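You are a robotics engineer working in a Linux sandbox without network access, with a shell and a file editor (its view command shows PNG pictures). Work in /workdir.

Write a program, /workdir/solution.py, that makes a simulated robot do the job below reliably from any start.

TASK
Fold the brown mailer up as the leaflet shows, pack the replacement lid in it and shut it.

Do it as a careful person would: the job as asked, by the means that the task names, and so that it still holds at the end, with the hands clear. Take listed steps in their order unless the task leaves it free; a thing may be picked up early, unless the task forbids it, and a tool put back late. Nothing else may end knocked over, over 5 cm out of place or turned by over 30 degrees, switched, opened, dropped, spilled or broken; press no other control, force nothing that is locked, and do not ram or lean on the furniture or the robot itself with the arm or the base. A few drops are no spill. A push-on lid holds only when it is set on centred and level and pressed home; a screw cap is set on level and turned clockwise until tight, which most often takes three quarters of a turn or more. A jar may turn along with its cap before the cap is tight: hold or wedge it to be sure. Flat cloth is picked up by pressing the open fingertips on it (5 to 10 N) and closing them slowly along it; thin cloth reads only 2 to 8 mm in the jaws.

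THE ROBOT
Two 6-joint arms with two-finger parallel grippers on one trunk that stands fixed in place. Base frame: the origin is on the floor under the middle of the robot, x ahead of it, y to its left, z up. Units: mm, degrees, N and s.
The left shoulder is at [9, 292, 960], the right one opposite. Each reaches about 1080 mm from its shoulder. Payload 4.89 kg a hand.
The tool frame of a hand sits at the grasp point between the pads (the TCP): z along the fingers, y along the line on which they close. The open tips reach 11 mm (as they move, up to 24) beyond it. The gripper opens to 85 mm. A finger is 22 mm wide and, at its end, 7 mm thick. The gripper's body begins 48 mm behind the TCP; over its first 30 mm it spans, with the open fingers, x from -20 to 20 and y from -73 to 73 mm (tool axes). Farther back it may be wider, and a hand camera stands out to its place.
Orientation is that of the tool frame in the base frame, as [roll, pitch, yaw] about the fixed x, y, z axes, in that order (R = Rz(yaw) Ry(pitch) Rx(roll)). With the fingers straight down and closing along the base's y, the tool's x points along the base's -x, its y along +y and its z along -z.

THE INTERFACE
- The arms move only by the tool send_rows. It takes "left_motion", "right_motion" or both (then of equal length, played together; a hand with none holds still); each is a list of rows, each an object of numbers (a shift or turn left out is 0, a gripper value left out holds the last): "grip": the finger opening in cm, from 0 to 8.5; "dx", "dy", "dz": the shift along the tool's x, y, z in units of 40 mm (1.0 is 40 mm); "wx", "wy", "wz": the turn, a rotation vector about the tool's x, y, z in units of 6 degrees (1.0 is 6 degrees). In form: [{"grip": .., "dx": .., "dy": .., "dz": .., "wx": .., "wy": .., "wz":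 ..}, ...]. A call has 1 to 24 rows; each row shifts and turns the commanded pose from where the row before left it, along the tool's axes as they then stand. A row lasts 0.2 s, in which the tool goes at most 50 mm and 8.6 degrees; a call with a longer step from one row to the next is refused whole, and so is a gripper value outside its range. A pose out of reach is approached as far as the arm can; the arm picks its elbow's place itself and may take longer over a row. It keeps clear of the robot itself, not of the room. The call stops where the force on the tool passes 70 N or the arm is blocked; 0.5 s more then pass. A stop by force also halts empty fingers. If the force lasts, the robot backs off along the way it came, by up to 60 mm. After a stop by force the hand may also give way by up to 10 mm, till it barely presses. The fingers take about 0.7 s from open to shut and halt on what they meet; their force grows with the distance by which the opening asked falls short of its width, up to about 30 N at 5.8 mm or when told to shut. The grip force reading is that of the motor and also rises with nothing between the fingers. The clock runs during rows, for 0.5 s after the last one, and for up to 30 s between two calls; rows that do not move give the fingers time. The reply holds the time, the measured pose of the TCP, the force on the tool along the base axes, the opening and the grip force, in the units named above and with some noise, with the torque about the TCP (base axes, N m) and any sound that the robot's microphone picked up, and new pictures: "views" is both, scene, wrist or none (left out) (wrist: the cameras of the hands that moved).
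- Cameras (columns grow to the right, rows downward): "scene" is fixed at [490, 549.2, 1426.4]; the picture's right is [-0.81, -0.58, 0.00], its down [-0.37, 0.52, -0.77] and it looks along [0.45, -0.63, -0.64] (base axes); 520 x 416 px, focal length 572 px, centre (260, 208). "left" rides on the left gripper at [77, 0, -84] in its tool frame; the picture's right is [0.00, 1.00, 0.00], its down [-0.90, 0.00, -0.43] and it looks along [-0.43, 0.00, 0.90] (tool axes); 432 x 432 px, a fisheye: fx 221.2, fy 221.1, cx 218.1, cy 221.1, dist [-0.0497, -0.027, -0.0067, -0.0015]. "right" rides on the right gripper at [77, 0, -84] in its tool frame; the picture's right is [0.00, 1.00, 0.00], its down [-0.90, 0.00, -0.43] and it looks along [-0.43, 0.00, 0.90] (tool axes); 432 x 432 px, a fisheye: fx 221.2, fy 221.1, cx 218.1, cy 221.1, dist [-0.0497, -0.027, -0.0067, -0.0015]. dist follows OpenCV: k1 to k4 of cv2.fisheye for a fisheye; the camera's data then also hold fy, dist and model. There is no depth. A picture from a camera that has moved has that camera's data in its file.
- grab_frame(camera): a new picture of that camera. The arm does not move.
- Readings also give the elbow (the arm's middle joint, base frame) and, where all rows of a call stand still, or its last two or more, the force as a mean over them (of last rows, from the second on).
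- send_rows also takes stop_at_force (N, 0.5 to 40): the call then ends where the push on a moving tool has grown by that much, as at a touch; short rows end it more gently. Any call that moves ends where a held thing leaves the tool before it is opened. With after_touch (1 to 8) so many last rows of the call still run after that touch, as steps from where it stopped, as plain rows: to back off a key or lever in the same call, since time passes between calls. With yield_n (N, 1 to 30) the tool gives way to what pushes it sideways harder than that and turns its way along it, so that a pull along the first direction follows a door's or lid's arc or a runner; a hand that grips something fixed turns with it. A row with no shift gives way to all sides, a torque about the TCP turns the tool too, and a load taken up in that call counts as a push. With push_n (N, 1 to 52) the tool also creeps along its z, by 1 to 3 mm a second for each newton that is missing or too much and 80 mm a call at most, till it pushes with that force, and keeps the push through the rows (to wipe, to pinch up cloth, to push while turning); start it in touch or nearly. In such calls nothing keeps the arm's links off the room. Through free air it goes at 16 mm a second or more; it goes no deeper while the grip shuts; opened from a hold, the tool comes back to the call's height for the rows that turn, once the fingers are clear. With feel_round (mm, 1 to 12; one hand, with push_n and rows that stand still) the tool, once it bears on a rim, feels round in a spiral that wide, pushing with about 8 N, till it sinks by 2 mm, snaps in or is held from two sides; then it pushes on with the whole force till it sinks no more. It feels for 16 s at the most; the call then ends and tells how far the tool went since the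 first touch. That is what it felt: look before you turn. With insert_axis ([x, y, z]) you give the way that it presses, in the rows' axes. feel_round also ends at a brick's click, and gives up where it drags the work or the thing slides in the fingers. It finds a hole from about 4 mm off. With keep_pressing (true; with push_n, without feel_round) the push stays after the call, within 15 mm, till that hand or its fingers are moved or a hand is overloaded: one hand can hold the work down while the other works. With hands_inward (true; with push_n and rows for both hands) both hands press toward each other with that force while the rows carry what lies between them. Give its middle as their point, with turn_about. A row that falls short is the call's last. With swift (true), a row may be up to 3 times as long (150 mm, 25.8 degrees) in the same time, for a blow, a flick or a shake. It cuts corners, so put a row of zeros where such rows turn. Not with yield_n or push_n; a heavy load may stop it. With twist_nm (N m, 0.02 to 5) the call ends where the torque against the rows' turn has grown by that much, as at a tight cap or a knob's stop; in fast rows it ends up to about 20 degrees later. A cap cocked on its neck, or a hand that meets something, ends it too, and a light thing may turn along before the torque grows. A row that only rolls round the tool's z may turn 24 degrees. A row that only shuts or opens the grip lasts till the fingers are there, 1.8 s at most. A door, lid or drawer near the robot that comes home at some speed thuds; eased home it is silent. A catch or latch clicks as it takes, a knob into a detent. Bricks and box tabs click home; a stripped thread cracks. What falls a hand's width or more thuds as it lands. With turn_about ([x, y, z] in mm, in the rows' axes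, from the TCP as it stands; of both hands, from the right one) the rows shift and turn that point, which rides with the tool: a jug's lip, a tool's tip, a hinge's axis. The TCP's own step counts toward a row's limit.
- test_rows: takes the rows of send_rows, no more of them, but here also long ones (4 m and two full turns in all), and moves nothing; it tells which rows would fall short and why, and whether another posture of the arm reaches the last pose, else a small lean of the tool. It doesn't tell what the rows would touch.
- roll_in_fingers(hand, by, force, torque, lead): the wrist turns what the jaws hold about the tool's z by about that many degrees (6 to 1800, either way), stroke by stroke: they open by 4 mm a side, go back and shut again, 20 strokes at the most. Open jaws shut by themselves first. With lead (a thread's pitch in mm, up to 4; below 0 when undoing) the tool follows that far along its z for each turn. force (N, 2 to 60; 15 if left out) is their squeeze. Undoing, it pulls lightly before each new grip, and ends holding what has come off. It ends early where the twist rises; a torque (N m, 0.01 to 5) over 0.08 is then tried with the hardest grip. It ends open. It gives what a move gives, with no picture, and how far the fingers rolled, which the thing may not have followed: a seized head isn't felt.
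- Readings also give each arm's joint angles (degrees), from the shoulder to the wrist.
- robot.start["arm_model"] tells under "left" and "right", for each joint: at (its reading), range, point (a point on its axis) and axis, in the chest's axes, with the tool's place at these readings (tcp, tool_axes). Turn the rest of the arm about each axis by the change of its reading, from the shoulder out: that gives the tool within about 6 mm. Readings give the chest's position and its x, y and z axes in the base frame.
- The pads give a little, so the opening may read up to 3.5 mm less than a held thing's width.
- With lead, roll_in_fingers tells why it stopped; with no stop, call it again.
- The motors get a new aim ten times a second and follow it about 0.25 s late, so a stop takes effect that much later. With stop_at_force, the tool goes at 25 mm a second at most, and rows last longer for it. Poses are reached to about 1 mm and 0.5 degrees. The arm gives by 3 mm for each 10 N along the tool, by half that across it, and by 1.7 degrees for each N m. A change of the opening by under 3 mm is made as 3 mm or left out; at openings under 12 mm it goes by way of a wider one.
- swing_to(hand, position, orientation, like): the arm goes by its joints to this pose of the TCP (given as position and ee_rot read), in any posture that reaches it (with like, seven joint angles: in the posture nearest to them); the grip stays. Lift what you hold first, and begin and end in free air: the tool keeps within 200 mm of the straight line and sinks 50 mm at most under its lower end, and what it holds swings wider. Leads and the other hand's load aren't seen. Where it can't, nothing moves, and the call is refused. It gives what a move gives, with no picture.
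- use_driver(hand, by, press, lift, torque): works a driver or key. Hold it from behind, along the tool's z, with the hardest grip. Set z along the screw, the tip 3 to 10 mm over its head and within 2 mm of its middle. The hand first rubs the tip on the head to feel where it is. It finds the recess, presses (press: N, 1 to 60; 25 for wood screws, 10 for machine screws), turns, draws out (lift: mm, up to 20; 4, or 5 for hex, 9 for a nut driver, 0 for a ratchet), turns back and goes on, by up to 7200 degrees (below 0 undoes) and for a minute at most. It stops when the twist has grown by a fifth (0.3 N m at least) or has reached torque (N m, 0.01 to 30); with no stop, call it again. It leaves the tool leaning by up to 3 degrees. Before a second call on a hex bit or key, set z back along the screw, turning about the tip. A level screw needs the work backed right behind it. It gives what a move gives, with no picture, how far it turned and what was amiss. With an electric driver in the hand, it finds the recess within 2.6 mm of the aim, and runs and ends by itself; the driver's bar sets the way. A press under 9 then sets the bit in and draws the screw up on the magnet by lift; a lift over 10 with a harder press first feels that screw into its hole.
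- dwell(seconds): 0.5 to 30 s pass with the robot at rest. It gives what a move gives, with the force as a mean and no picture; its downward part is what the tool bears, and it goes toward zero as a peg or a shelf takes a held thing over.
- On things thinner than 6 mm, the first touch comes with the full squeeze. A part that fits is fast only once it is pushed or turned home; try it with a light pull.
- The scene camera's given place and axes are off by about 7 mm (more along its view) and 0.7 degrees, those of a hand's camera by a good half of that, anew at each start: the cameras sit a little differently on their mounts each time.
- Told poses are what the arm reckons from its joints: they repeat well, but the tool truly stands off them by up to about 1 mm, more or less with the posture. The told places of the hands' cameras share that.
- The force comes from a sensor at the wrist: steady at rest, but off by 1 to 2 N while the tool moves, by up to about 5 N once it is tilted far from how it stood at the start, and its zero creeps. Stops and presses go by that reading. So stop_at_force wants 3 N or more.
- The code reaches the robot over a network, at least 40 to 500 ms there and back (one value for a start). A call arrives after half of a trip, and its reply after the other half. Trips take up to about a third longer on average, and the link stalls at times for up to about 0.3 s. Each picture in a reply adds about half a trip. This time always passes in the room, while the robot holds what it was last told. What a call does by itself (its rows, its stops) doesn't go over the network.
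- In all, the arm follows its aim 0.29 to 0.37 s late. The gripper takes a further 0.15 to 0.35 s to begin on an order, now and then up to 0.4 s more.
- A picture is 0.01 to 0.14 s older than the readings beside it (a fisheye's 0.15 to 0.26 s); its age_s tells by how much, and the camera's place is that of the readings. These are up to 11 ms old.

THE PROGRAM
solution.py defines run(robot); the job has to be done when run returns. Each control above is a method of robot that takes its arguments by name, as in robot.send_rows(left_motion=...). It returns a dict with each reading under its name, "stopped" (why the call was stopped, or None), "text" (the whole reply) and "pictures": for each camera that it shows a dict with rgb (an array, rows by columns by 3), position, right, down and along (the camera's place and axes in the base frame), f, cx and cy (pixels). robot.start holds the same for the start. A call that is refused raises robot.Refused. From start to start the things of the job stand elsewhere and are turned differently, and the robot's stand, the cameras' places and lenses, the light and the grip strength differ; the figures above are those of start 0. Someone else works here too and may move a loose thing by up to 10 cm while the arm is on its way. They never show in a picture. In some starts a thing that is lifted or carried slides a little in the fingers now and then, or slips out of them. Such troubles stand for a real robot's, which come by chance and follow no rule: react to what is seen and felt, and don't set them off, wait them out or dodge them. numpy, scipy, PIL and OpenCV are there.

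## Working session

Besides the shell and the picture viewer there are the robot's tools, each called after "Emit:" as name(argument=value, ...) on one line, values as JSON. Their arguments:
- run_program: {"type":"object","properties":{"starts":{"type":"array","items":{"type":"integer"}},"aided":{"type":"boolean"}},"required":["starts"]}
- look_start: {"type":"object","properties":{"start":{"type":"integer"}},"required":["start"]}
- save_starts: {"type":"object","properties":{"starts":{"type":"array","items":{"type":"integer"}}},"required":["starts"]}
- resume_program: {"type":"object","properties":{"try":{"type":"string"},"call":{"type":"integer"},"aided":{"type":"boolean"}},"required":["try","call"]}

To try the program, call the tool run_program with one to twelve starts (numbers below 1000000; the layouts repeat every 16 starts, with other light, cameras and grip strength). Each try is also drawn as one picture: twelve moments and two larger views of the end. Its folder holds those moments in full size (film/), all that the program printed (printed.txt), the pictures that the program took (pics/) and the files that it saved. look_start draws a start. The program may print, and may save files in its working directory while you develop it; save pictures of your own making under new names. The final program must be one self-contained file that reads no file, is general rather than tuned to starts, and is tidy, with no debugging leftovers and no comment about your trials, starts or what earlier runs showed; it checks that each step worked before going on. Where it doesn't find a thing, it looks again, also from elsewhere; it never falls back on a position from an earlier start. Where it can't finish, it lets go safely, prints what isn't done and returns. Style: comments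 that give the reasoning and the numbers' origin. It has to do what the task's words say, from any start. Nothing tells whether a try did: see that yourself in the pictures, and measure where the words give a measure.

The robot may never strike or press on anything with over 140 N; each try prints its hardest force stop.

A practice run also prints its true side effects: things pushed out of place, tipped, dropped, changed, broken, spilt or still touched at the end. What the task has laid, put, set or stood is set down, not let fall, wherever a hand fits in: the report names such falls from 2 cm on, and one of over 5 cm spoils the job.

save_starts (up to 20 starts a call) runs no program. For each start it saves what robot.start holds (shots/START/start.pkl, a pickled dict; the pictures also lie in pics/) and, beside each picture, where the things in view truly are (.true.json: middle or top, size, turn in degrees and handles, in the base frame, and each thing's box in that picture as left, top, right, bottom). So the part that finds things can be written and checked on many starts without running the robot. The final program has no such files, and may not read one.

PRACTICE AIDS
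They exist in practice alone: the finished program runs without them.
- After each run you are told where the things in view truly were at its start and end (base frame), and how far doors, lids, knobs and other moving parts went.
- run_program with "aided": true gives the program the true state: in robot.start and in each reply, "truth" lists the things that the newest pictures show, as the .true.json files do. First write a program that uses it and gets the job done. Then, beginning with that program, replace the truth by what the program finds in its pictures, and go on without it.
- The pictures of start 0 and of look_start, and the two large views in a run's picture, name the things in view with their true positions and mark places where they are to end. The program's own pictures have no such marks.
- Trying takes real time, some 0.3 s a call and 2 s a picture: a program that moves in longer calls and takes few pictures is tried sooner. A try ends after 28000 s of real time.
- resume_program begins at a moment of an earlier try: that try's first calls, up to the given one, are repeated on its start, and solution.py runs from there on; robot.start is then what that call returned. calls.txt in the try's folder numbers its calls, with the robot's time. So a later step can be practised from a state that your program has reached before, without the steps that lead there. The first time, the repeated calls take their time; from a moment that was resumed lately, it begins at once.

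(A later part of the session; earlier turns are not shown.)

```bash
cd /workdir && sed -n 1,420p src/d_job.py
```

```text
# ---------------------------------------------------------------- the job

BENCH_DEPTH = 35.0  # the base's middle lies this far behind the table's edge, so that 22 mm of the side walls overhang
SHUTTING_DEPTH = 70.0  # for packing and shutting the box is slid this much further in, well onto the table
ITEM_WIDTH = 59.0


class Job:
    def __init__(self, robot):
        self.robot, self.readings, self.box = robot, dict(robot.start), Frame()
        self.hands = {-1: Hand(self, 'left'), 1: Hand(self, 'right')}
        self.m = -1  # the side of the arm that is nearer to the work
        self.bench = self.item = self.gap_to_clutter = None
        self.item_lifted = self.item_felt_in = False  # how far the packing has come
        self.table_end = np.inf  # from the bench, on the far arm's side
        self.aims, self.folds, self.views, self.clicks, self.to_do = {}, {}, [], 0, []
        self.mounts = {camera: np.zeros(6) for camera in ('scene', 'left', 'right')}

    def note(self, reply):
        self.clicks += sum(line.count('click') for line in reply.get('text', '').splitlines() if line.startswith('heard'))
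        self.readings.update(reply)
        return reply

    def mark(self, what):
        pass

    @property
    def near(self):
        return self.hands[self.m]

    @property
    def far(self):
        return self.hands[-self.m]

    def arm_base(self, s):
        """The place of the arm's first, upright axis."""
        return vec(*self.robot.start['arm_model'][self.hands[s].name]['point'][0][:2], TABLE)

    def reach(self, s, point):
        return np.linalg.norm(np.asarray(point)[..., :2] - self.arm_base(s)[:2], axis=-1)

    def nearest_arm(self, point):
        return min(self.hands, key=lambda s: self.reach(s, point))

    def toward_arm(self, s, point):
        return unit((self.box.into(self.arm_base(s)) - point) * [1, 1, 0])

    def room(self, s, x):
        """How much nearer hand s may go from that bench x to the table's end, where a wall may stand.

        The gripper is 75 mm to either side; the far arm's forearm runs 180 mm further out than its hand.
        """
        return self.table_end + self.m * x - (80 if s == self.m else 190)

    def rest(self, s):
        """Takes a hand up and out of the other's way."""
        base = self.arm_base(s)
        way = turn(Z, -35 * s) @ unit(self.bench.origin - base) if s == self.m else turn(Z, 10 * s) @ self.bench.axes[:, 1]
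        place = self.box.into(base + 510 * way)
        self.hands[s].travel((place + 280 * Z, leaning(0, Y, self.toward_arm(s, place))))

    # ------------------------------------------------------------ looking

    def view(self, camera):
        picture = self.note(self.robot.grab_frame(camera=camera))['pictures'][camera]
        error = self.far.error if camera == self.far.name else 0
        return View(camera, {**picture, 'position': picture['position'] - error}, self.mounts[camera])

    def look(self, s, eye, target, side):
        """A picture from eye; the tool points along the line of sight, which keeps the fingers off the target."""
        hand, z = self.hands[s], unit(target - eye)
        x = unit(side - z * (side @ z))
        hand.work([(eye - 77 * x + (84 + tip_length(0)) * z, np.column_stack([x, np.cross(z, x), z]), 0)], 40, 8)
        self.note(self.robot.dwell(seconds=1))  # a picture is up to 0.26 s older than its camera's place
        hand.sync()
        return self.view(hand.name)

    def look_down(self, s, point, height=350, turned=0):
        """From straight above a point, or as near to that as the arm gets with ease."""
        toward, far = self.toward_arm(s, point), self.reach(s, self.box.out(point))
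        eye, side = vec(*point[:2], height) + toward * (far - np.clip(far, 360, 900 - 0.38 * height)), turn(Z, turned) @ toward
        lacking = max(-self.room(s, self.bench.into(self.box.out(eye - 77 * side))[0]), 0)
        eye += lacking * self.m * self.bench.axes[:, 0] @ self.box.axes
        return self.look(s, eye, eye - Z, side)

    def look_at_box(self, from_behind):
        """Slanting pictures from above the box's left and right; only from behind does a lid that is just ajar show."""
        views = [self.look(self.m, vec(x * self.m, 0, 372), vec(0, 10, 60), -Y) for x in (-130, 170)]
        if from_behind:
            views.append(self.look(self.m, vec(self.m * 40, 160, 235), vec(self.m * 40, 90, 0), self.m * X))
        return views

    def survey(self):
        """Finds the blank and the table's edge, and shares out the arms' roles."""
        views = [View(*named) for named in self.robot.start['pictures'].items()]
        for rise, turned in ((100, 0), (0, 60), (0, -120), (0, 60)):
            box, score = search_blank(views, (500, 0), 1100)
            edge = table_edge(views, box.out([*MIDDLE, 0])) if score > 0.8 else None
            if edge:
                break
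            for hand in self.hands.values():
                hand.travel((hand.tip + rise * Z, turn(Z, turned) @ hand.axes))
            views = [self.view(camera) for camera in self.mounts]
        else:
            raise Trouble('the blank was not found on the table')
        self.box = box
        self.m = 1 if edge.into(self.arm_base(1) - self.arm_base(-1) + edge.origin)[1] > 100 else -1
        self.choose_bench(edge)
        self.rest(-self.m)
        views = [self.look_down(self.m, vec(*MIDDLE, 0), *how) for how in ((400, 0), (300, -80), (260, 80))]
        fit = Fit(views, search_blank(views[-1:], self.box.origin, 400)[0], calibrate=True)
        self.mark(f'survey {fit.match:.2f} {fit.mount}')
        if fit.match > 0.6:
            self.mounts[self.near.name] = fit.mount
        self.find_flat_blank()
        views = [View(view.name, view.picture, self.mounts[view.name]) for view in views]
        self.gap_to_clutter = clutter_map(views, self.box, self.bench)
        self.table_end = table_end(views, self.bench, -self.m)
        self.mark(f'survey end {self.table_end}')

    def match_arms(self):
        """Each arm reckons its place 1 to 3 mm wrong; the far one learns the difference from its own view of the blank."""
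        self.find_box({})
        s, target = -self.m, vec(0, 20, 0)
        toward = self.toward_arm(s, target)
        aside = toward * np.clip(self.reach(s, self.box.origin) - 740, 0, 200)
        fit = Fit([self.look(s, target + aside + height * Z, target, turn(Z, turned) @ toward)
                   for height, turned in ((330, 0), (300, -70), (260, 70))], self.box, calibrate=True)
        self.mark(f'survey far {fit.match:.2f} {fit.box.origin - self.box.origin} {fit.mount}')
        if fit.match > 0.6 and np.linalg.norm(fit.box.origin - self.box.origin) < 7:
            self.far.error, self.mounts[self.far.name] = fit.box.origin - self.box.origin, fit.mount
            self.far.sync()
        self.rest(s)

    def find_box(self, aims):
        """Measures the box's pose and folds; True if these have come to aims, {fold: (angle, tolerance)}."""
        known = {**self.aims, **aims}
        doubts = {name: tolerance / 2 for name, (_, tolerance) in known.items()}
        # The step may have worked in part, or not at all.
        guesses = [{name: share * angle + (1 - share) * self.aims.get(name, [0])[0] for name, (angle, _) in known.items()}
                   for share in ((1, 0.65, 0.3, 0) if aims else (1,))]
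        for enough in (0.75, 0.7, 0.6):
            self.views = self.look_at_box(from_behind=known.get('lid', [0])[0] > 80)
            fits = [Fit(self.views, self.box, folds, doubts) for folds in guesses]
            self.fits = fits  # DEV
            fit = max(fits, key=lambda f: f.match + 0.03 * (f is fits[0]))
            if fit.match > enough:
                self.box, self.folds = fit.box, fit.folds
                self.rest(self.m)
                return all(abs(fit.folds[name] - angle) < tolerance for name, (angle, tolerance) in aims.items())
            self.mark(f'trouble lost {fit.match:.2f}')
            fits = [Fit(self.views, search_box(self.views, self.box, folds)[0], folds, doubts) for folds in guesses[::3]]
            self.box = max(fits + [fit], key=lambda f: f.match).box
        raise Trouble('the box is not seen as it should be')

    def box_in_place(self, s):
        """A last look from the hand that is about to touch the box, as someone may have moved it meanwhile."""
        gain = search_box([self.view(self.hands[s].name)], self.box, self.folds)[1]
        self.mark(f'gain {gain:.2f}')
        return gain < 0.2

    def confirm_box(self, s):
        if not self.box_in_place(s):
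            raise Trouble('the box has been moved')

    def item_in_place(self, s):
        """The same for the replacement lid; from so near, its height blurs its place by up to 16 mm."""
        item, score = search_item(self.view(self.hands[s].name), self.item.origin, 160, 2, self.box, self.folds)
        return score < 1.3 or np.linalg.norm(item.origin - self.item.origin) < 25

    def choose_bench(self, edge):
        """The working place: at the table's edge, well between the arms, some 530 mm from the nearer one's axis."""
        (x, y, _), far = edge.into(self.arm_base(self.m)), edge.into(self.arm_base(-self.m))
        aside = np.clip(np.sqrt(max(530 ** 2 - (BENCH_DEPTH - y) ** 2, 0)), 175, abs(far[0] - x) - 175)
        self.bench = edge.moved(x - self.m * aside, BENCH_DEPTH)

    def find_flat_blank(self):
        """Measures the blank and, in the same picture, the table's edge."""
        for height, turned in ((350, 0), (350, 0), (420, 60), (420, -60)):
            view = self.look_down(self.m, vec(*MIDDLE, 0), height, turned)
            fit = Fit([view], search_blank([view], self.box.origin, 400)[0])
            self.mark(f'flat {fit.match:.2f}')
            if fit.match > 0.7:
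                self.box = fit.box
                edge = table_edge([view], self.box.out([*MIDDLE, 0]))
                if edge and abs(wrap(edge.yaw - self.bench.yaw)) < 3:
                    self.choose_bench(edge)
                return
            box, score = search_blank([view, self.view('scene')], (500, 0), 1100)
            if score > 0.8:
                self.box = box
        raise Trouble('the blank was lost from sight')

    def find_item(self):
        """Looks for the replacement lid all along the table; gives the arm that has measured it from close by, or None."""
        def possible(points):
            x, y, _ = np.moveaxis(self.bench.into(points), -1, 0)
            on_table = (y > -BENCH_DEPTH - 10) & (-self.m * x < self.table_end + 30)
            walled_in = (depth_in(PANELS['base'][3], self.box.into(points)[..., :2]) > 0) & ('back' in self.aims)
            return on_table & ~walled_in & np.all([np.linalg.norm(points - decoy, axis=-1) > 50 for decoy in decoys], 0)

        views = [self.view(camera) for camera in self.mounts]
        for x, turned in ((-200, 0), (250, 0), (-550, 60), (0, 60), (None, None)):
            decoys = []
            while len(decoys) < 3:
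                self.item, score = max((search_item(view, self.box.origin, 900, 4, self.box, self.folds, possible)
                                        for view in views), key=lambda found: found[1])
                self.mark(f'item {score:.2f}')
                if score < 1.1:
                    break
                s = self.nearest_arm(self.item.origin)
                if self.measure_item(s):
                    return s
                self.rest(s)
                decoys.append(self.item.origin)
            if x is not None:
                point = self.box.into(self.bench.out([self.m * max(x, -self.table_end), 120, 0]))
                s = self.nearest_arm(self.box.out(point))
                self.rest(-s)
                views = [self.look_down(s, point, 420, turned)]
                self.rest(s)
                views.append(self.view('scene'))
        return None

    def measure_item(self, s):
        """True if two close pictures agree on the lid's place; the fingers stay on the bench's side of it."""
        point, found = self.box.into(self.item.origin), []
        self.rest(-s)
        for turned in (80 * np.sign(self.bench.into(self.item.origin)[0]), 0):
            view = self.look_down(s, point, 340, turned)
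            item, score = search_item(view, self.item.origin, 200, 2, self.box, self.folds)
            self.mark(f'item close {score:.2f}')
            if score < 1.3:
                return False
            found.append(item)
        self.item = item.moved(*item.into(found[0].origin)[:2] / 2)
        return np.linalg.norm(found[0].origin - item.origin) < 20

    # ------------------------------------------------------------ bringing the blank to the table's edge

    def box_on_bench(self):
        return vec(*self.bench.into(self.box.origin)[:2], wrap(self.box.yaw - self.bench.yaw))

    def place_blank(self):
        """Pushes the blank by its edges until it lies at the bench frame."""
        bases = {s: self.bench.into(self.arm_base(s))[:2] for s in self.hands}
        item, slack, useless = self.bench.into(self.item.origin)[:2], 1.0, np.zeros(len(PUSHES), bool)
        for _ in range(22):
            pose = self.box_on_bench()
            self.mark(f'push from {pose}')
            if abs(pose[0]) < 14 and abs(pose[1]) + 2.4 * abs(pose[2]) < 5.5:
                return
            # The blank keeps its distance from other things, or at least comes no nearer to them.
            item_room = min(65.0, gap_to_blank(pose, item) - 3)
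            clutter_room = min(25.0, self.gap_to_clutter(carried(pose, RIM)).min())

            def fingers(start):
                return carried(start, PUSH_POINTS), carried(chained(start, PUSH_STEPS[:, 1]), PUSH_POINTS)

            def reaches(s, start):
                ends = np.array(fingers(start))
                far = np.linalg.norm(ends - bases[s], axis=-1)
                return ((far > 340) & (far < 900) & (self.room(s, ends[..., 0]) > 0)).all(0)

            def allowed(start):
                poses, (first, last) = chained(start, PUSH_STEPS), fingers(start)
                fine = self.gap_to_clutter(carried(poses[..., None, :], RIM)).min(-1) >= clutter_room
                fine &= carried(poses, MIDDLE)[..., 1] > 60 - BENCH_DEPTH  # well short of tipping off the table
                fine &= gap_to_blank(poses, item) > item_room
                # A fingertip that works below the table top must not meet the table's edge.
                on_or_off = (first[:, 1] > 15 - BENCH_DEPTH) | (np.maximum(first, last)[:, 1] < -30 - BENCH_DEPTH)
                free = (np.linalg.norm(first - item, axis=-1) > 80) & (self.gap_to_clutter(first) > 50)
                return fine.all(-1) & on_or_off & free & ~useless & (reaches(1, start) | reaches(-1, start))

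            i = plan_push(pose, allowed)
            if i is None:
                break
            (edge, skew, length), before = PUSHES[i], self.box
            if reaches(self.m, pose)[i]:
                self.push_blank(self.m, edge, skew, length + slack)
            else:
                self.rest(self.m)
                self.push_blank(-self.m, edge, skew, length + slack)
                self.rest(-self.m)
            self.box = self.box.moved(*PUSH_STEPS[i, 1])
            self.find_flat_blank()
            gone = (before.into(self.box.out([*edge[:2], 0]))[:2] - edge[:2]) @ heading(edge[2])
            if length < 10:  # what a short push fell short by is added to the next
                slack = np.clip(slack + 0.6 * (length - gone), 0, 5)
            else:  # an edge at which a push came to nothing is left alone until another has moved the blank
                useless = (useless | (PUSH_POINTS == edge[:2]).all(1)) & (gone < 0.3 * length)
        raise Trouble('the blank could not be slid to the edge of the table')

    def push_blank(self, s, edge, skew, length):
        hand, point, inward = self.hands[s], vec(*edge[:2], 0.4), vec(*heading(edge[2]), 0)
        if self.bench.into(self.box.out(point))[1] < -BENCH_DEPTH:
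            point[2] = -7  # overhanging card droops
        # One of the shut fingers' four flat sides faces the edge: the one that leaves the camera toward the arm.
        k = max(range(4), key=lambda k: turn(Z, 90 * k) @ inward @ self.toward_arm(s, point))
        R = leaning(0, Y, turn(Z, 90 * k) @ inward)
        tip = point - inward * (6.5 if k % 2 else 11)
        start = tip - 9 * inward
        hand.travel((start + 110 * Z, R, 0), (start + 48 * Z, R))
        if hand.feel(-48 * Z, 3) and hand.true_tip[2] > start[2] + 1.4:
            hand.shift(110 * Z, 30)  # it has come down on the blank, which is not where it was
            return
        way = [(tip, R)]
        for n in steps(0, length, 12)[1:]:
            step = slide(edge, skew, n)
            way.append((np.append(carried(step, tip), tip[2]), turn(Z, step[2]) @ R))
        hand.work(way, 8, 3)
        end, R = way[-1]
        clear = end - 5 * turn(Z, step[2]) @ inward
        hand.work([(clear, R), (clear + 110 * Z, R)], 30)

    # ------------------------------------------------------------ the replacement lid

    def clearance(self, s, tip, R):
        """How far the open hand and its wrist stay from the table's end and the box, on their way down to that pose."""
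        across = turn(Z, -10 * s) @ np.cross(self.toward_arm(s, tip), Z)
        bend = tip - 255 * R[:, 2] - 100 * unit(np.cross(R[:, 2], across))  # the wrist's links are 100 and 127 mm long
        balls = np.vstack([tip + BALLS[:, :3] @ R.T, bend - np.outer([0, 64, 127], s * across)])
        gaps = [self.table_end + self.m * self.bench.into(self.box.out(balls))[:, 0]]
        if 'back' in self.aims:  # the tray, and the upright lid with its wings
            gaps += [np.linalg.norm(balls - np.clip(balls, low, high), axis=1)
                     for low, high in (((-96, -60, 0), (96, 60, 61)), ((-84, 5, 0), (84, 80, 200)))]
        return np.min(np.subtract(gaps, [*BALLS[:, 3], 45, 45, 45]))

    def take_item(self, s, lean, ways, room):
        """Takes the lid by its round wall; gives the middle of its outline in the tool's axes, or None.

        The hand leans toward the first of ways that the lever does not block and that leaves so much room, or the most.
        """
        hand, middle = self.hands[s], self.box.into(self.item.origin)
        lever = turn(Z, self.item.yaw - self.box.yaw) @ -X
        way = max((w for w in ways if abs(w @ lever) > 0.6),  # it blocks 74 degrees of them
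                  key=lambda w: min(self.clearance(s, middle, leaning(lean, w, w)), room))
        R = leaning(lean, way, way)
        self.mark(f'item way {np.degrees(np.arctan2(way[0], -way[1])):.0f} room {self.clearance(s, middle, R):.0f}')
        tip = middle + (3 + 11 * np.sin(np.radians(lean))) * Z - way * 8 * np.tan(np.radians(lean))
        hand.travel((vec(*tip[:2], 220), R, 85), (tip + 45 * Z, R))
        if self.item_in_place(s) and (not hand.feel(-45 * Z, 4) or hand.true_tip[2] < tip[2] + 3):
            hand.work([(tip, R, ITEM_WIDTH - 7)] * 6)
            self.mark(f'item gripped {hand.read("gripper_width")}')
            if self.holds_item(s):
                return R.T @ (middle + 5 * lever - tip)
        self.release_item(s)
        return None

    def holds_item(self, s):
        return abs(self.hands[s].read('gripper_width') - ITEM_WIDTH + 1) < 3.5

    def release_item(self, s, opening=85, away=140 * Z):
        """Opens, and draws the hand back until it is higher than the box's upright lid."""
        hand = self.hands[s]
        hand.work([(hand.tip, hand.axes, opening)] * 4)
        hand.sync()
        hand.shift(-90 * hand.axes[:, 2], 25)
        hand.shift(away, 25)

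    def carry_item(self, s, way, *release):
        """Carries the lid along way, which ends just above its place, and sets it down; False if it slipped out."""
        hand = self.hands[s]
        stopped = hand.follow(way, 15, 5, carrying=True)
        if self.holds_item(s):
            hand.feel(-(hand.tip[2] + 2) * Z, 3)
        set_down = not stopped and self.holds_item(s)
        self.mark(f'item carried {set_down}')
        self.release_item(s, *release)
        return set_down

    def park_item(self):
        """Sets the lid aside if it lies where the blank has to go; True if it had to."""
        for tries in range(5):
            s = self.find_item()
            if s is None:
                raise Trouble('the replacement lid was not found')
            hand, item = self.hands[s], self.bench.into(self.item.origin)[:2]
            if depth_in_blank(item) < 0 and gap_to_blank(np.zeros(3), item) > 100:
                self.rest(s)
                return tries > 0
            ahead = self.toward_arm(s, self.box.into(self.item.origin))
            held = self.take_item(s, 0, [turn(Z, self.m * a) @ ahead for a in (0, -15, 15, -30, 30, 45, -45, -60)], 8 + 8 * tries)
            if held is not None:
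                x = self.box_on_bench()[0]
                side = -np.sign(x) if abs(x) > 50 else np.sign(item[0])  # away from where the blank comes
                tip = self.box.into(self.bench.out([side * 218, 283, 0])) - hand.axes @ held
                self.carry_item(s, [(p + 14 * Z, hand.axes) for p in (hand.tip, tip)])
            self.rest(s)
            self.find_flat_blank()
        raise Trouble('the replacement lid could not be set aside')

    # ------------------------------------------------------------ folding

    def hold_base(self, s, x, y, R, force=32):
        """Sets the shut fingers on the base panel and keeps it pressed to the table."""
        hand = self.hands[s]
        tip = vec(x, y, CARD - (finger_points(0) @ R.T)[:, 2].min())
        hand.travel((tip + 8 * Z - 110 * R[:, 2], R, 0))
        self.confirm_box(s)
        hand.travel((tip + 8 * Z, R))
        if not hand.feel(-16 * Z, 4):
            raise Trouble('the base panel was not felt')
        hand.press(force)

    def let_go_base(self, s):
        hand = self.hands[s]
        hand.shift(-22 * hand.pressing_way(), 5)
        hand.sync()
        hand.shift(-110 * hand.axes[:, 2], 30)
        self.rest(s)

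    def sweep(self, s, name, way, back_to):
        """Folds a panel along the poses of way, holds it while the crease sets and eases it back."""
        if self.hands[s].follow(way, stop_at_force=9):  # a crease alone resists with 3 N at most
            raise Trouble(f'the {name} jammed')
        self.note(self.robot.dwell(seconds=9))
        self.mark(f'{name} held')
```

```bash
cd /workdir && cat src/b2_push.py src/c_vision.py
```

```text
# ---------------------------------------------------------------- sliding the flat blank

def depth_in_blank(xy):
    return np.max([depth_in(panel[3], xy) for panel in PANELS.values()], 0)


def outline_points(step):
    """Points about step apart on the flat blank's outer edge, and the outward normals there."""
    points, normals = [], []
    for panel in PANELS.values():
        corners = np.array(panel[3], float)
        for a, b in zip(corners, np.roll(corners, -1, 0)):
            n = max(1, round(np.linalg.norm(b - a) / step))
            out = unit((b - a)[::-1] * [1, -1])
            out *= np.sign(out @ (a - corners.mean(0)))
            for p in a + np.outer((np.arange(n) + 0.5) / n, b - a):
                if depth_in_blank(p + 5 * out) < -1:
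                    points.append(p)
                    normals.append(out)
    return np.array(points), np.array(normals)


RIM = outline_points(25)[0]
SHEET = np.mgrid[-219:220:6, -117:280:6].reshape(2, -1).T.astype(float)
SHEET = SHEET[depth_in_blank(SHEET) > -1]
MIDDLE = SHEET.mean(0)  # centre of weight, and so of the table's friction
SPREAD = np.linalg.norm(SHEET - MIDDLE, axis=1).mean()  # friction's mean lever about that centre

# Places on straight edges where a fingertip has room: x, y and the heading of the inward normal (right half).
_EDGES = [(0, FLAP_END, 270), (38, FLAP_END, 270), (108, 208.9, 251), (131.6, 182, 180), (143, 82, 180),
          (190, 52.1, 268), (214.7, 0, 180), (190, -52.1, 92), (143, -82, 180), (72, -114.8, 90), (30, -114.8, 90)]
EDGES = _EDGES + [(-x, y, 180 - a) for x, y, a in _EDGES[1:]]


def heading(deg):
    return np.stack([np.cos(np.radians(deg)), np.sin(np.radians(deg))], -1)


def carried(pose, xy):
    """Points xy of a body at the level pose (x, y, yaw); both broadcast."""
    c, s = np.moveaxis(heading(pose[..., 2]), -1, 0)
    return np.stack([pose[..., 0] + c * xy[..., 0] - s * xy[..., 1], pose[..., 1] + s * xy[..., 0] + c * xy[..., 1]], -1)


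def chained(pose, step):
    return np.concatenate([carried(pose, step), (pose[..., 2] + step[..., 2])[..., None]], -1)


def slide(edge, skew, length):
    """The blank's step when a fingertip that sticks to an edge pushes it that far, skew degrees off the normal.

    Sliding friction lets a body shift along the force and spin by the torque over SPREAD squared.
    """
    lever, force = vec(*edge[:2]) - MIDDLE, heading(edge[2] + skew)
    spin = (lever[0] * force[1] - lever[1] * force[0]) / SPREAD ** 2 + 1e-9
    angle = spin * length / np.linalg.norm(force + spin * vec(-lever[1], lever[0]))
    pivot = MIDDLE + vec(-force[1], force[0]) / spin
    return np.append(pivot - carried(vec(0, 0, np.degrees(angle)), pivot), np.degrees(angle))


# Skews stay well inside the 20 degrees at which a fingertip slips on card.
PUSHES = [(e, k, n) for e in EDGES for k in (-11, 0, 11) for n in (2, 4, 6, 9, 13, 18, 25, 35, 50, 70, 95, 125, 160)]
PUSH_STEPS = np.array([[slide(e, k, n * part) for part in (0.5, 1)] for e, k, n in PUSHES])
PUSH_POINTS = np.array([e[:2] for e, _, _ in PUSHES], float)


def off_goal(pose):
    """Distance from the working place; along the table's edge it matters least."""
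    return np.sqrt((pose[..., 0] / 5) ** 2 + pose[..., 1] ** 2 + (2.7 * pose[..., 2]) ** 2)


def gap_to_blank(pose, point):
    """Distance from a point to the flat blank at each pose."""
    back = np.concatenate([np.zeros_like(pose[..., :2]), -pose[..., 2:]], -1)
    local = carried(back, point - pose[..., :2])
    return np.linalg.norm(local[..., None, :] - RIM, axis=-1).min(-1)


def plan_push(pose, allowed):
    """The first of the up to three pushes that end nearest to the pose (0, 0, 0); allowed(pose) masks PUSHES."""
    best, beam = (np.inf, None), [(pose, None, 0.0)]
    for _ in range(3):
        found = []
        for start, first, spent in beam:
            ends = chained(start, PUSH_STEPS[:, 1])
            # A push is worth about 2 mm, and a tenth of its way goes wrong.
            cost = spent + 2 + 0.02 * np.array([n for _, _, n in PUSHES])
            total = np.where(allowed(start), off_goal(ends) + cost, np.inf)
            for edge in np.split(np.arange(len(PUSHES)), len(EDGES)):
                for i in edge[np.argsort(total[edge])[:3]]:
                    if np.isfinite(total[i]):
                        found.append((total[i], ends[i], i if first is None else first, cost[i]))
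        found.sort(key=lambda f: f[0])
        if found and found[0][0] < best[0]:
            best = (found[0][0], found[0][2])
        beam = [f[1:] for f in found[:60]]
    return best[1]


# ---------------------------------------------------------------- seeing

class View:
    """A picture, sorted into card, green table and the rest."""

    def __init__(self, name, picture, mount=np.zeros(6)):
        self.name, self.picture, self.mount = name, picture, mount
        self.rgb = picture['rgb'].astype(np.float32)
        R, G, B = cv2.GaussianBlur(self.rgb, (0, 0), 0.6).transpose(2, 0, 1) + 1
        # Colours are taken relative to the table's, which cancels the camera's gain and cast.  A warm or cold cast
        # trades red for blue, so the table is picked out by how far green stands above their mean (by 12 to 22 %).
        vivid = G - (R + B) / 2
        table = (vivid > 0.07 * G) & (G > 1.02 * R) & (G > 70)
        if table.sum() > 2000:  # the wall is greenish too, but a third as vivid
            table &= vivid > 0.55 * np.percentile(vivid[table], 97)
        R0, G0, B0 = (np.median(c[table]) for c in (R, G, B)) if table.sum() > 1000 else (125, 160, 133)
        r, g, b, vivid = R / R0, G / G0, B / B0, vivid / (G0 - (R0 + B0) / 2)
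        glare = (R > 205) & (R > G * (0.7 + 0.3 * R0 / G0))  # overexposed card or plastic: green has caught up with red
        self.card = ((r > 1.3 * g) & (b < 0.69 * r) & (R > 35) | glare).astype(np.float32)
        self.green = ((r < 1.17 * g) & (b < 1.2 * g) & (g > 0.5) & (vivid > 0.4) & ~glare).astype(np.float32)
        self.solid_green = cv2.morphologyEx(self.green, cv2.MORPH_OPEN, np.ones((7, 7)))  # without specks of grain
        pale = ((r > 1.17 * g) & (b > 0.7 * r) & (g > 0.75) | glare & (B > 0.82 * R)).astype(np.float32)
        self.pale = cv2.morphologyEx(pale, cv2.MORPH_OPEN, np.ones((3, 3)))  # without the seam where card meets green
        self.dark = (g < 0.5).astype(np.float32)

    def camera(self, change=0.0):
        """Its place and axes; mount is the shift and turn by which it sits otherwise than told."""
        axes = np.column_stack([self.picture[k] for k in ('right', 'down', 'along')])
        mount = self.mount + change
        return self.picture['position'] + axes @ mount[:3], axes @ Rotation.from_rotvec(mount[3:], degrees=True).as_matrix()

    def pixels(self, points, change=0.0):
        (eye, axes), p = self.camera(change), self.picture
        x, y, z = np.moveaxis((points - eye) @ axes, -1, 0)
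        aside = np.hypot(x, y) + 1e-9
        angle = np.arctan2(aside, z)
        if p.get('model') == 'fisheye':
            scale, seen = angle * np.polyval([*p['dist'][::-1], 1], angle ** 2) / aside, angle < 1.0
        else:
            scale, seen = 1 / np.maximum(z, 1e-9), z > 0
        uv = np.stack([p['cx'] + p['f'] * x * scale, p['cy'] + p.get('fy', p['f']) * y * scale], -1) - 0.5
        return np.where(seen[..., None], uv, -1e3)

    @staticmethod
    def at(image, uv):
        """The image's values at a two-dimensional array of pixels; 0 outside."""
        return cv2.remap(image, uv.astype(np.float32), None, cv2.INTER_LINEAR)

    def edges(self, uv, normal, reach, inside, outside):
        """How far along each normal the nearest change from inside to outside lies; nan where none is in reach."""
        t = np.arange(-reach - 3, reach + 3.1, 0.5)
        line = uv[:, None] + t[:, None] * normal[:, None]
        a, b = self.at(inside, line), self.at(outside, line)
        n = len(t) - 12
        score = sum(a[:, k:k + n] + b[:, 12 - k:12 - k + n] for k in range(6)) / 12
        best = (score - 0.12 * np.abs(t[6:-6]) / reach).argmax(1)
        # The edge is where the colour has come halfway, which the area under its course tells to a fraction of a pixel.
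        rows = np.arange(len(uv))
        colours = self.at(self.rgb, line)[rows[:, None], best[:, None] + np.arange(1, 12)]
        step = colours[:, :1] - colours[:, -1:]
        course = np.clip(((colours - colours[:, -1:]) * step).sum(-1) / ((step ** 2).sum(-1) + 1), 0, 1)
        return np.where(score[rows, best] > 0.75, t[best + 1] + 0.5 * course.sum(1) - 0.25, np.nan)


def _edge_samples(outline):
    """Points 7 mm apart round a panel, and the outline's direction there."""
    corners, points, ways = np.array([[*p, 0] for p in outline], float), [], []
    for a, b in zip(corners, np.roll(corners, -1, 0)):
        n = max(1, round(np.linalg.norm(b - a) / 7))
        points += list(a + np.outer((np.arange(n) + 0.5) / n, b - a))
        ways += [unit(b - a)] * n
    return np.array(points), np.array(ways)


EDGE_SAMPLES = {name: _edge_samples(panel[3]) for name, panel in PANELS.items()}


def hits_card(eye, points, folds):
    """Whether the lines of sight from eye through these points, both in the box frame, meet a panel."""
    hit = np.zeros(len(points), bool)
    for name, panel in PANELS.items():
        Q, t = placed(name, folds)
        start, way = (eye - t) @ Q, (points - eye) @ Q
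        for face in (0, CARD):
            hit |= depth_in(panel[3], (start + way * (face - start[2]) / (way[:, 2:] + 1e-9))[:, :2]) > 0
    return hit


def silhouette(view, box, folds):
    """The mailer's outline in a view: {panel: its points on the flat blank}, and the points 4 mm outside of them."""
    eye, rim, beside = box.into(view.camera()[0]), [], []
    for name, (points, ways) in EDGE_SAMPLES.items():
        Q, t = placed(name, folds)
        out = np.cross(points - (eye - t) @ Q, ways)
        out *= (np.sign((out * (points - points.mean(0))).sum(1)) / np.linalg.norm(out, axis=1))[:, None]
        rim.append(points + CARD * (out[:, 2:] > 0) * Z)
        beside.append((rim[-1] + 4 * out) @ Q.T + t)
    beside = np.vstack(beside)
    free = ~hits_card(eye, beside, folds)
    parts = np.split(free, np.cumsum([len(r) for r in rim]))
    return {name: r[part] for name, r, part in zip(PANELS, rim, parts)}, beside[free]


def folded(rim, folds):
    return np.vstack([on_panel(name, folds, *points.T) for name, points in rim.items()])


class Fit:
    """The mailer's pose and fold angles that best explain its outline in some views.

    doubts holds, for each fold that is to be measured, by how many degrees it may be off.  With calibrate, the
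    camera's mount is measured too, which takes views from different heights and turns of the hand.
    """

    def __init__(self, views, box, folds=(), doubts=(), reach=14, calibrate=False):
        folds, doubts, n = dict(folds), dict(doubts), len(views)
        # Unknowns and their spreads: pose, mount, folds; for each view the arm's own error and the edges' bloom.
        spread = np.concatenate([[50, 50, 20], vec(2.5, 2.5, 6, 0.25, 0.25, 0.25) if calibrate else [1e-3] * 6,
                                 list(doubts.values()), np.tile([0.4, 0.4, 0.4, 0.6], n)])

        def state(x):
            return box.moved(*x[:3]), {**folds, **{k: folds.get(k, 0) + v for k, v in zip(doubts, x[9:])}}

        def pixels(x, i, points):
            own = x[len(x) - 4 * (n - i):][:3]
            return views[i].pixels(state(x)[0].out(points), x[3:9] + np.append(own, [0, 0, 0]))

        x = np.zeros(len(spread))
        for reach in np.maximum(reach * vec(1, 1, 0.6, 0.35, 0, 0), 3):
            found = []
            for i, view in enumerate(views):
                rim, beside = silhouette(view, *state(x))
                uv = pixels(x, i, folded(rim, state(x)[1]))
                normal = pixels(x, i, beside) - uv
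                normal /= np.linalg.norm(normal, axis=1, keepdims=True) + 1e-9
                off = view.edges(uv, normal, round(reach), view.card, 1 - view.card)
                found.append((rim, normal, uv + off[:, None] * normal))

            def misses(x):
                return np.concatenate([((pixels(x, i, folded(rim, state(x)[1])) - edge) * normal).sum(1)
                                       + x[len(x) - 4 * (n - i) + 3] for i, (rim, normal, edge) in enumerate(found)])

            miss = misses(x)
            seen = np.isfinite(miss)
            slope = np.column_stack([misses(x + 1e-3 * e * spread)[seen] - miss[seen] for e in np.eye(len(x))]) * 1e3
            step = np.zeros(len(x))
            for _ in range(8):  # least squares, in which far-off points count less and less
                weight = 1 / (1 + ((miss[seen] + slope @ step) / (reach / 4)) ** 2) / (reach / 3) ** 2
                step = -np.linalg.solve(slope.T @ (weight[:, None] * slope) + np.eye(len(x)),
                                        slope.T @ (weight * miss[seen]) + x / spread)
            x = x + step * spread
        (self.box, self.folds), self.mount = state(x), views[0].mount + x[3:9]
        # The share of the outline that was found where it should be.
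        self.match = np.mean(np.abs(np.nan_to_num(misses(x), nan=99)) < 1.5)
        self.debug = found, x  # DEV


def search_box(views, box, folds):
    """The pose within 130 mm and 40 degrees of box that has card 8 mm inside the outline and none 8 mm outside.

    Also gives the share of the outline that this explains over and above box itself.
    """
    poses, score = np.mgrid[-130:131:10, -130:131:10, -40:41:5].reshape(3, -1).T, 0
    for view in views:
        rim, beside = silhouette(view, box, folds)
        rim = folded(rim, folds)
        for sign in (1, -1):
            points = np.tile((rim - 2 * sign * (beside - rim))[::2], (len(poses), 1, 1))
            points[..., :2] = carried(poses[:, None], points)
            score += sign * view.at(view.card, view.pixels(box.out(points))).mean(1)
    return box.moved(*poses[score.argmax()]), (score.max() - score[len(score) // 2]) / len(views)


def plan_grid(middle, half, step, height):
    """Points of a level square above the table, as rows along y by columns along x."""
    line = np.arange(-half, half + 1, step)
    return np.stack(np.broadcast_arrays(middle[0] + line, middle[1] + line[:, None], TABLE + height), -1)


def on_plan(views, grid, mask):
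    """The most that any view's mask(view) shows at the grid's points."""
    return np.max([view.at(mask(view), view.pixels(grid)) for view in views], 0)


def search(own, ground, depth, size, grid, yaw_step):
    """Where a shape lies on a plan of its own colour and the ground's: (frame, score), 2 for a perfect match.

    depth(xy) tells how far points lie inside the shape.  What hides it counts neither for it nor against it.
    """
    own = own * (1 - ground)
    step, best = grid[0, 1, 0] - grid[0, 0, 0], (None, -np.inf)
    patch = plan_grid((0, 0), np.ceil(1.3 * size / step) * step, step, 0)[..., :2]
    for yaw in np.arange(-180.0, 180, yaw_step):
        deep = depth(carried(vec(0, 0, -yaw), patch))
        # The ring round the shape counts less next to it, where height and bloom widen the shape.
        inside, ring = (m / m.sum() for m in (deep > -0.5, np.clip(-deep - 1, 0, 12) * (deep > -0.08 * size - 14)))
        score = cv2.filter2D(own - 2 * ground, -1, inside) + cv2.filter2D(ground - 2 * own, -1, ring)
        at = np.unravel_index(score.argmax(), score.shape)
        if score[at] > best[1]:
            best = Frame(*grid[at][:2], yaw), score[at]
    return best


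def depth_in_item(xy):
    """The replacement lid from above: a disc, and a lever 14 mm wide that sticks out along -x."""
    lever = depth_in([(0, -7), (0, 7), (-46, 7), (-46, -7)], xy)
    return np.maximum(ITEM_WIDTH / 2 - np.linalg.norm(xy, axis=-1), lever)


def search_blank(views, middle, half):
    grid = plan_grid(middle, half, 6, CARD)
    card, ground = on_plan(views, grid, lambda v: v.card), on_plan(views, grid, lambda v: v.green)
    return search(card, ground, depth_in_blank, FLAP_END, grid, 5)


def search_item(view, middle, half, step, box, folds, possible=lambda points: True):
    """Overexposed card is as pale as the lid, so it is also searched for with the box's outline taken as ground."""
    grid = plan_grid(middle, half, step, 14)
    pale, ground = on_plan([view], grid, lambda v: v.pale), on_plan([view], grid, lambda v: v.green + v.card * (1 - v.pale))
    on_box = np.zeros(pale.shape)
    on_box[pale > 0] = hits_card(box.into(view.camera()[0]), box.into(grid[pale > 0]), folds)
    return max((search(pale * possible(grid), behind, depth_in_item, 50, grid, 10 * step)
                for behind in (ground, np.maximum(ground, on_box))), key=lambda found: found[1])


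def table_end(views, bench, side):
    """How far the table is seen to go on to that side of the bench."""
    grid = np.mgrid[0:1201:5, 0:251:10, 0:1].T[0]
    seen = (on_plan(views, bench.out(grid * [side, 1, 1]), lambda v: v.solid_green) > 0.5).sum(0) >= 8
    return grid[0, seen, 0].max(initial=300)


def clutter_map(views, box, bench):
    """A function that tells how far bench points lie from what stands at the back of the table, such as the leaflet."""
    step, half = 6, 900
    grid = plan_grid((0, 0), half, step, -TABLE)
    taken = on_plan(views, bench.out(grid), lambda v: 1 - v.green - v.dark) - on_plan(views, bench.out(grid), lambda v: v.green)
    taken = (taken > 0.5) & (grid[..., 1] > FLAP_END + 50) & (depth_in_blank(box.into(bench.out(grid))[..., :2]) < -8)
    taken = cv2.morphologyEx(np.uint8(taken), cv2.MORPH_OPEN, np.ones((3, 3)))
    gap = step * (cv2.distanceTransform(1 - taken, cv2.DIST_L2, 5) - cv2.distanceTransform(taken, cv2.DIST_L2, 5))
    return lambda xy: gap[tuple(np.clip(np.rint((xy.T[::-1] + half) / step), 0, len(gap) - 1).astype(int))].T


def item_in_box(view, box):
    """The largest share of a disc of the lid's size inside the box that is whiter than the card there."""
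    uv = view.pixels(box.out(np.mgrid[-84:85:2, -50:51:2, 22:23].T[0]))
    white = view.at(view.rgb[..., 2] / (view.rgb[..., 0] + 1), uv)
    white = view.at(view.pale, uv) * (white > np.median(white) + 0.12)
    disc = np.linalg.norm(np.mgrid[-24:25:2, -24:25:2], axis=0) <= 24
    return cv2.filter2D(white, -1, disc / disc.sum())[12:-12, 12:-12].max()


def table_edge(views, thing):
    """The straight edge between green and floor that parts the robot from a thing on the table, or None.

    It is given as a frame whose y points into the table.
    """
    grid, points = plan_grid(thing, 520, 4, 0), []
    for view in views:
        uv = view.pixels(grid)
        green, dark = (np.uint8(view.at(mask, uv) > 0.5) for mask in (view.solid_green, view.dark))
        rim = green - cv2.erode(green, np.ones((3, 3)))
        points.append(grid[rim & cv2.dilate(dark, np.ones((13, 13))) > 0][:, :2])  # the table's brown band may lie between
    points, best = np.vstack(points), (50, None)
    for yaw in np.arange(-180, 180, 0.5):
        inward = heading(yaw + 90)
        if inward @ thing[:2] > 150:
            count, depths = np.histogram(points @ inward, np.arange(100, inward @ thing[:2], 4))
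            count = count[:-1] + count[1:]
            if count.max() > best[0]:
                best = count.max(), Frame(*depths[count.argmax() + 1] * inward, yaw)
    if best[1] is None:
        return None
    edge = best[1].moved(best[1].into(thing)[0])
    along, misses = np.arange(-400.0, 401, 5), []
    for view in views:
        uv = view.pixels(edge.out(np.outer(along, X)))
        normal = view.pixels(edge.out(np.outer(along, X) - Y)) - uv
        scale = np.linalg.norm(normal, axis=1) + 1e-9
        misses.append(-view.edges(uv, normal / scale[:, None], 8, view.green, 1 - view.green) / scale)
    along, misses = np.tile(along, len(views)), np.concatenate(misses)
    seen = np.isfinite(misses)
    if seen.sum() < 25:
        return None
    shift, slope = least_squares(lambda v: v[0] + v[1] * along[seen] - misses[seen], [0, 0], loss='soft_l1').x
    return edge.moved(0, shift, np.degrees(slope))
```

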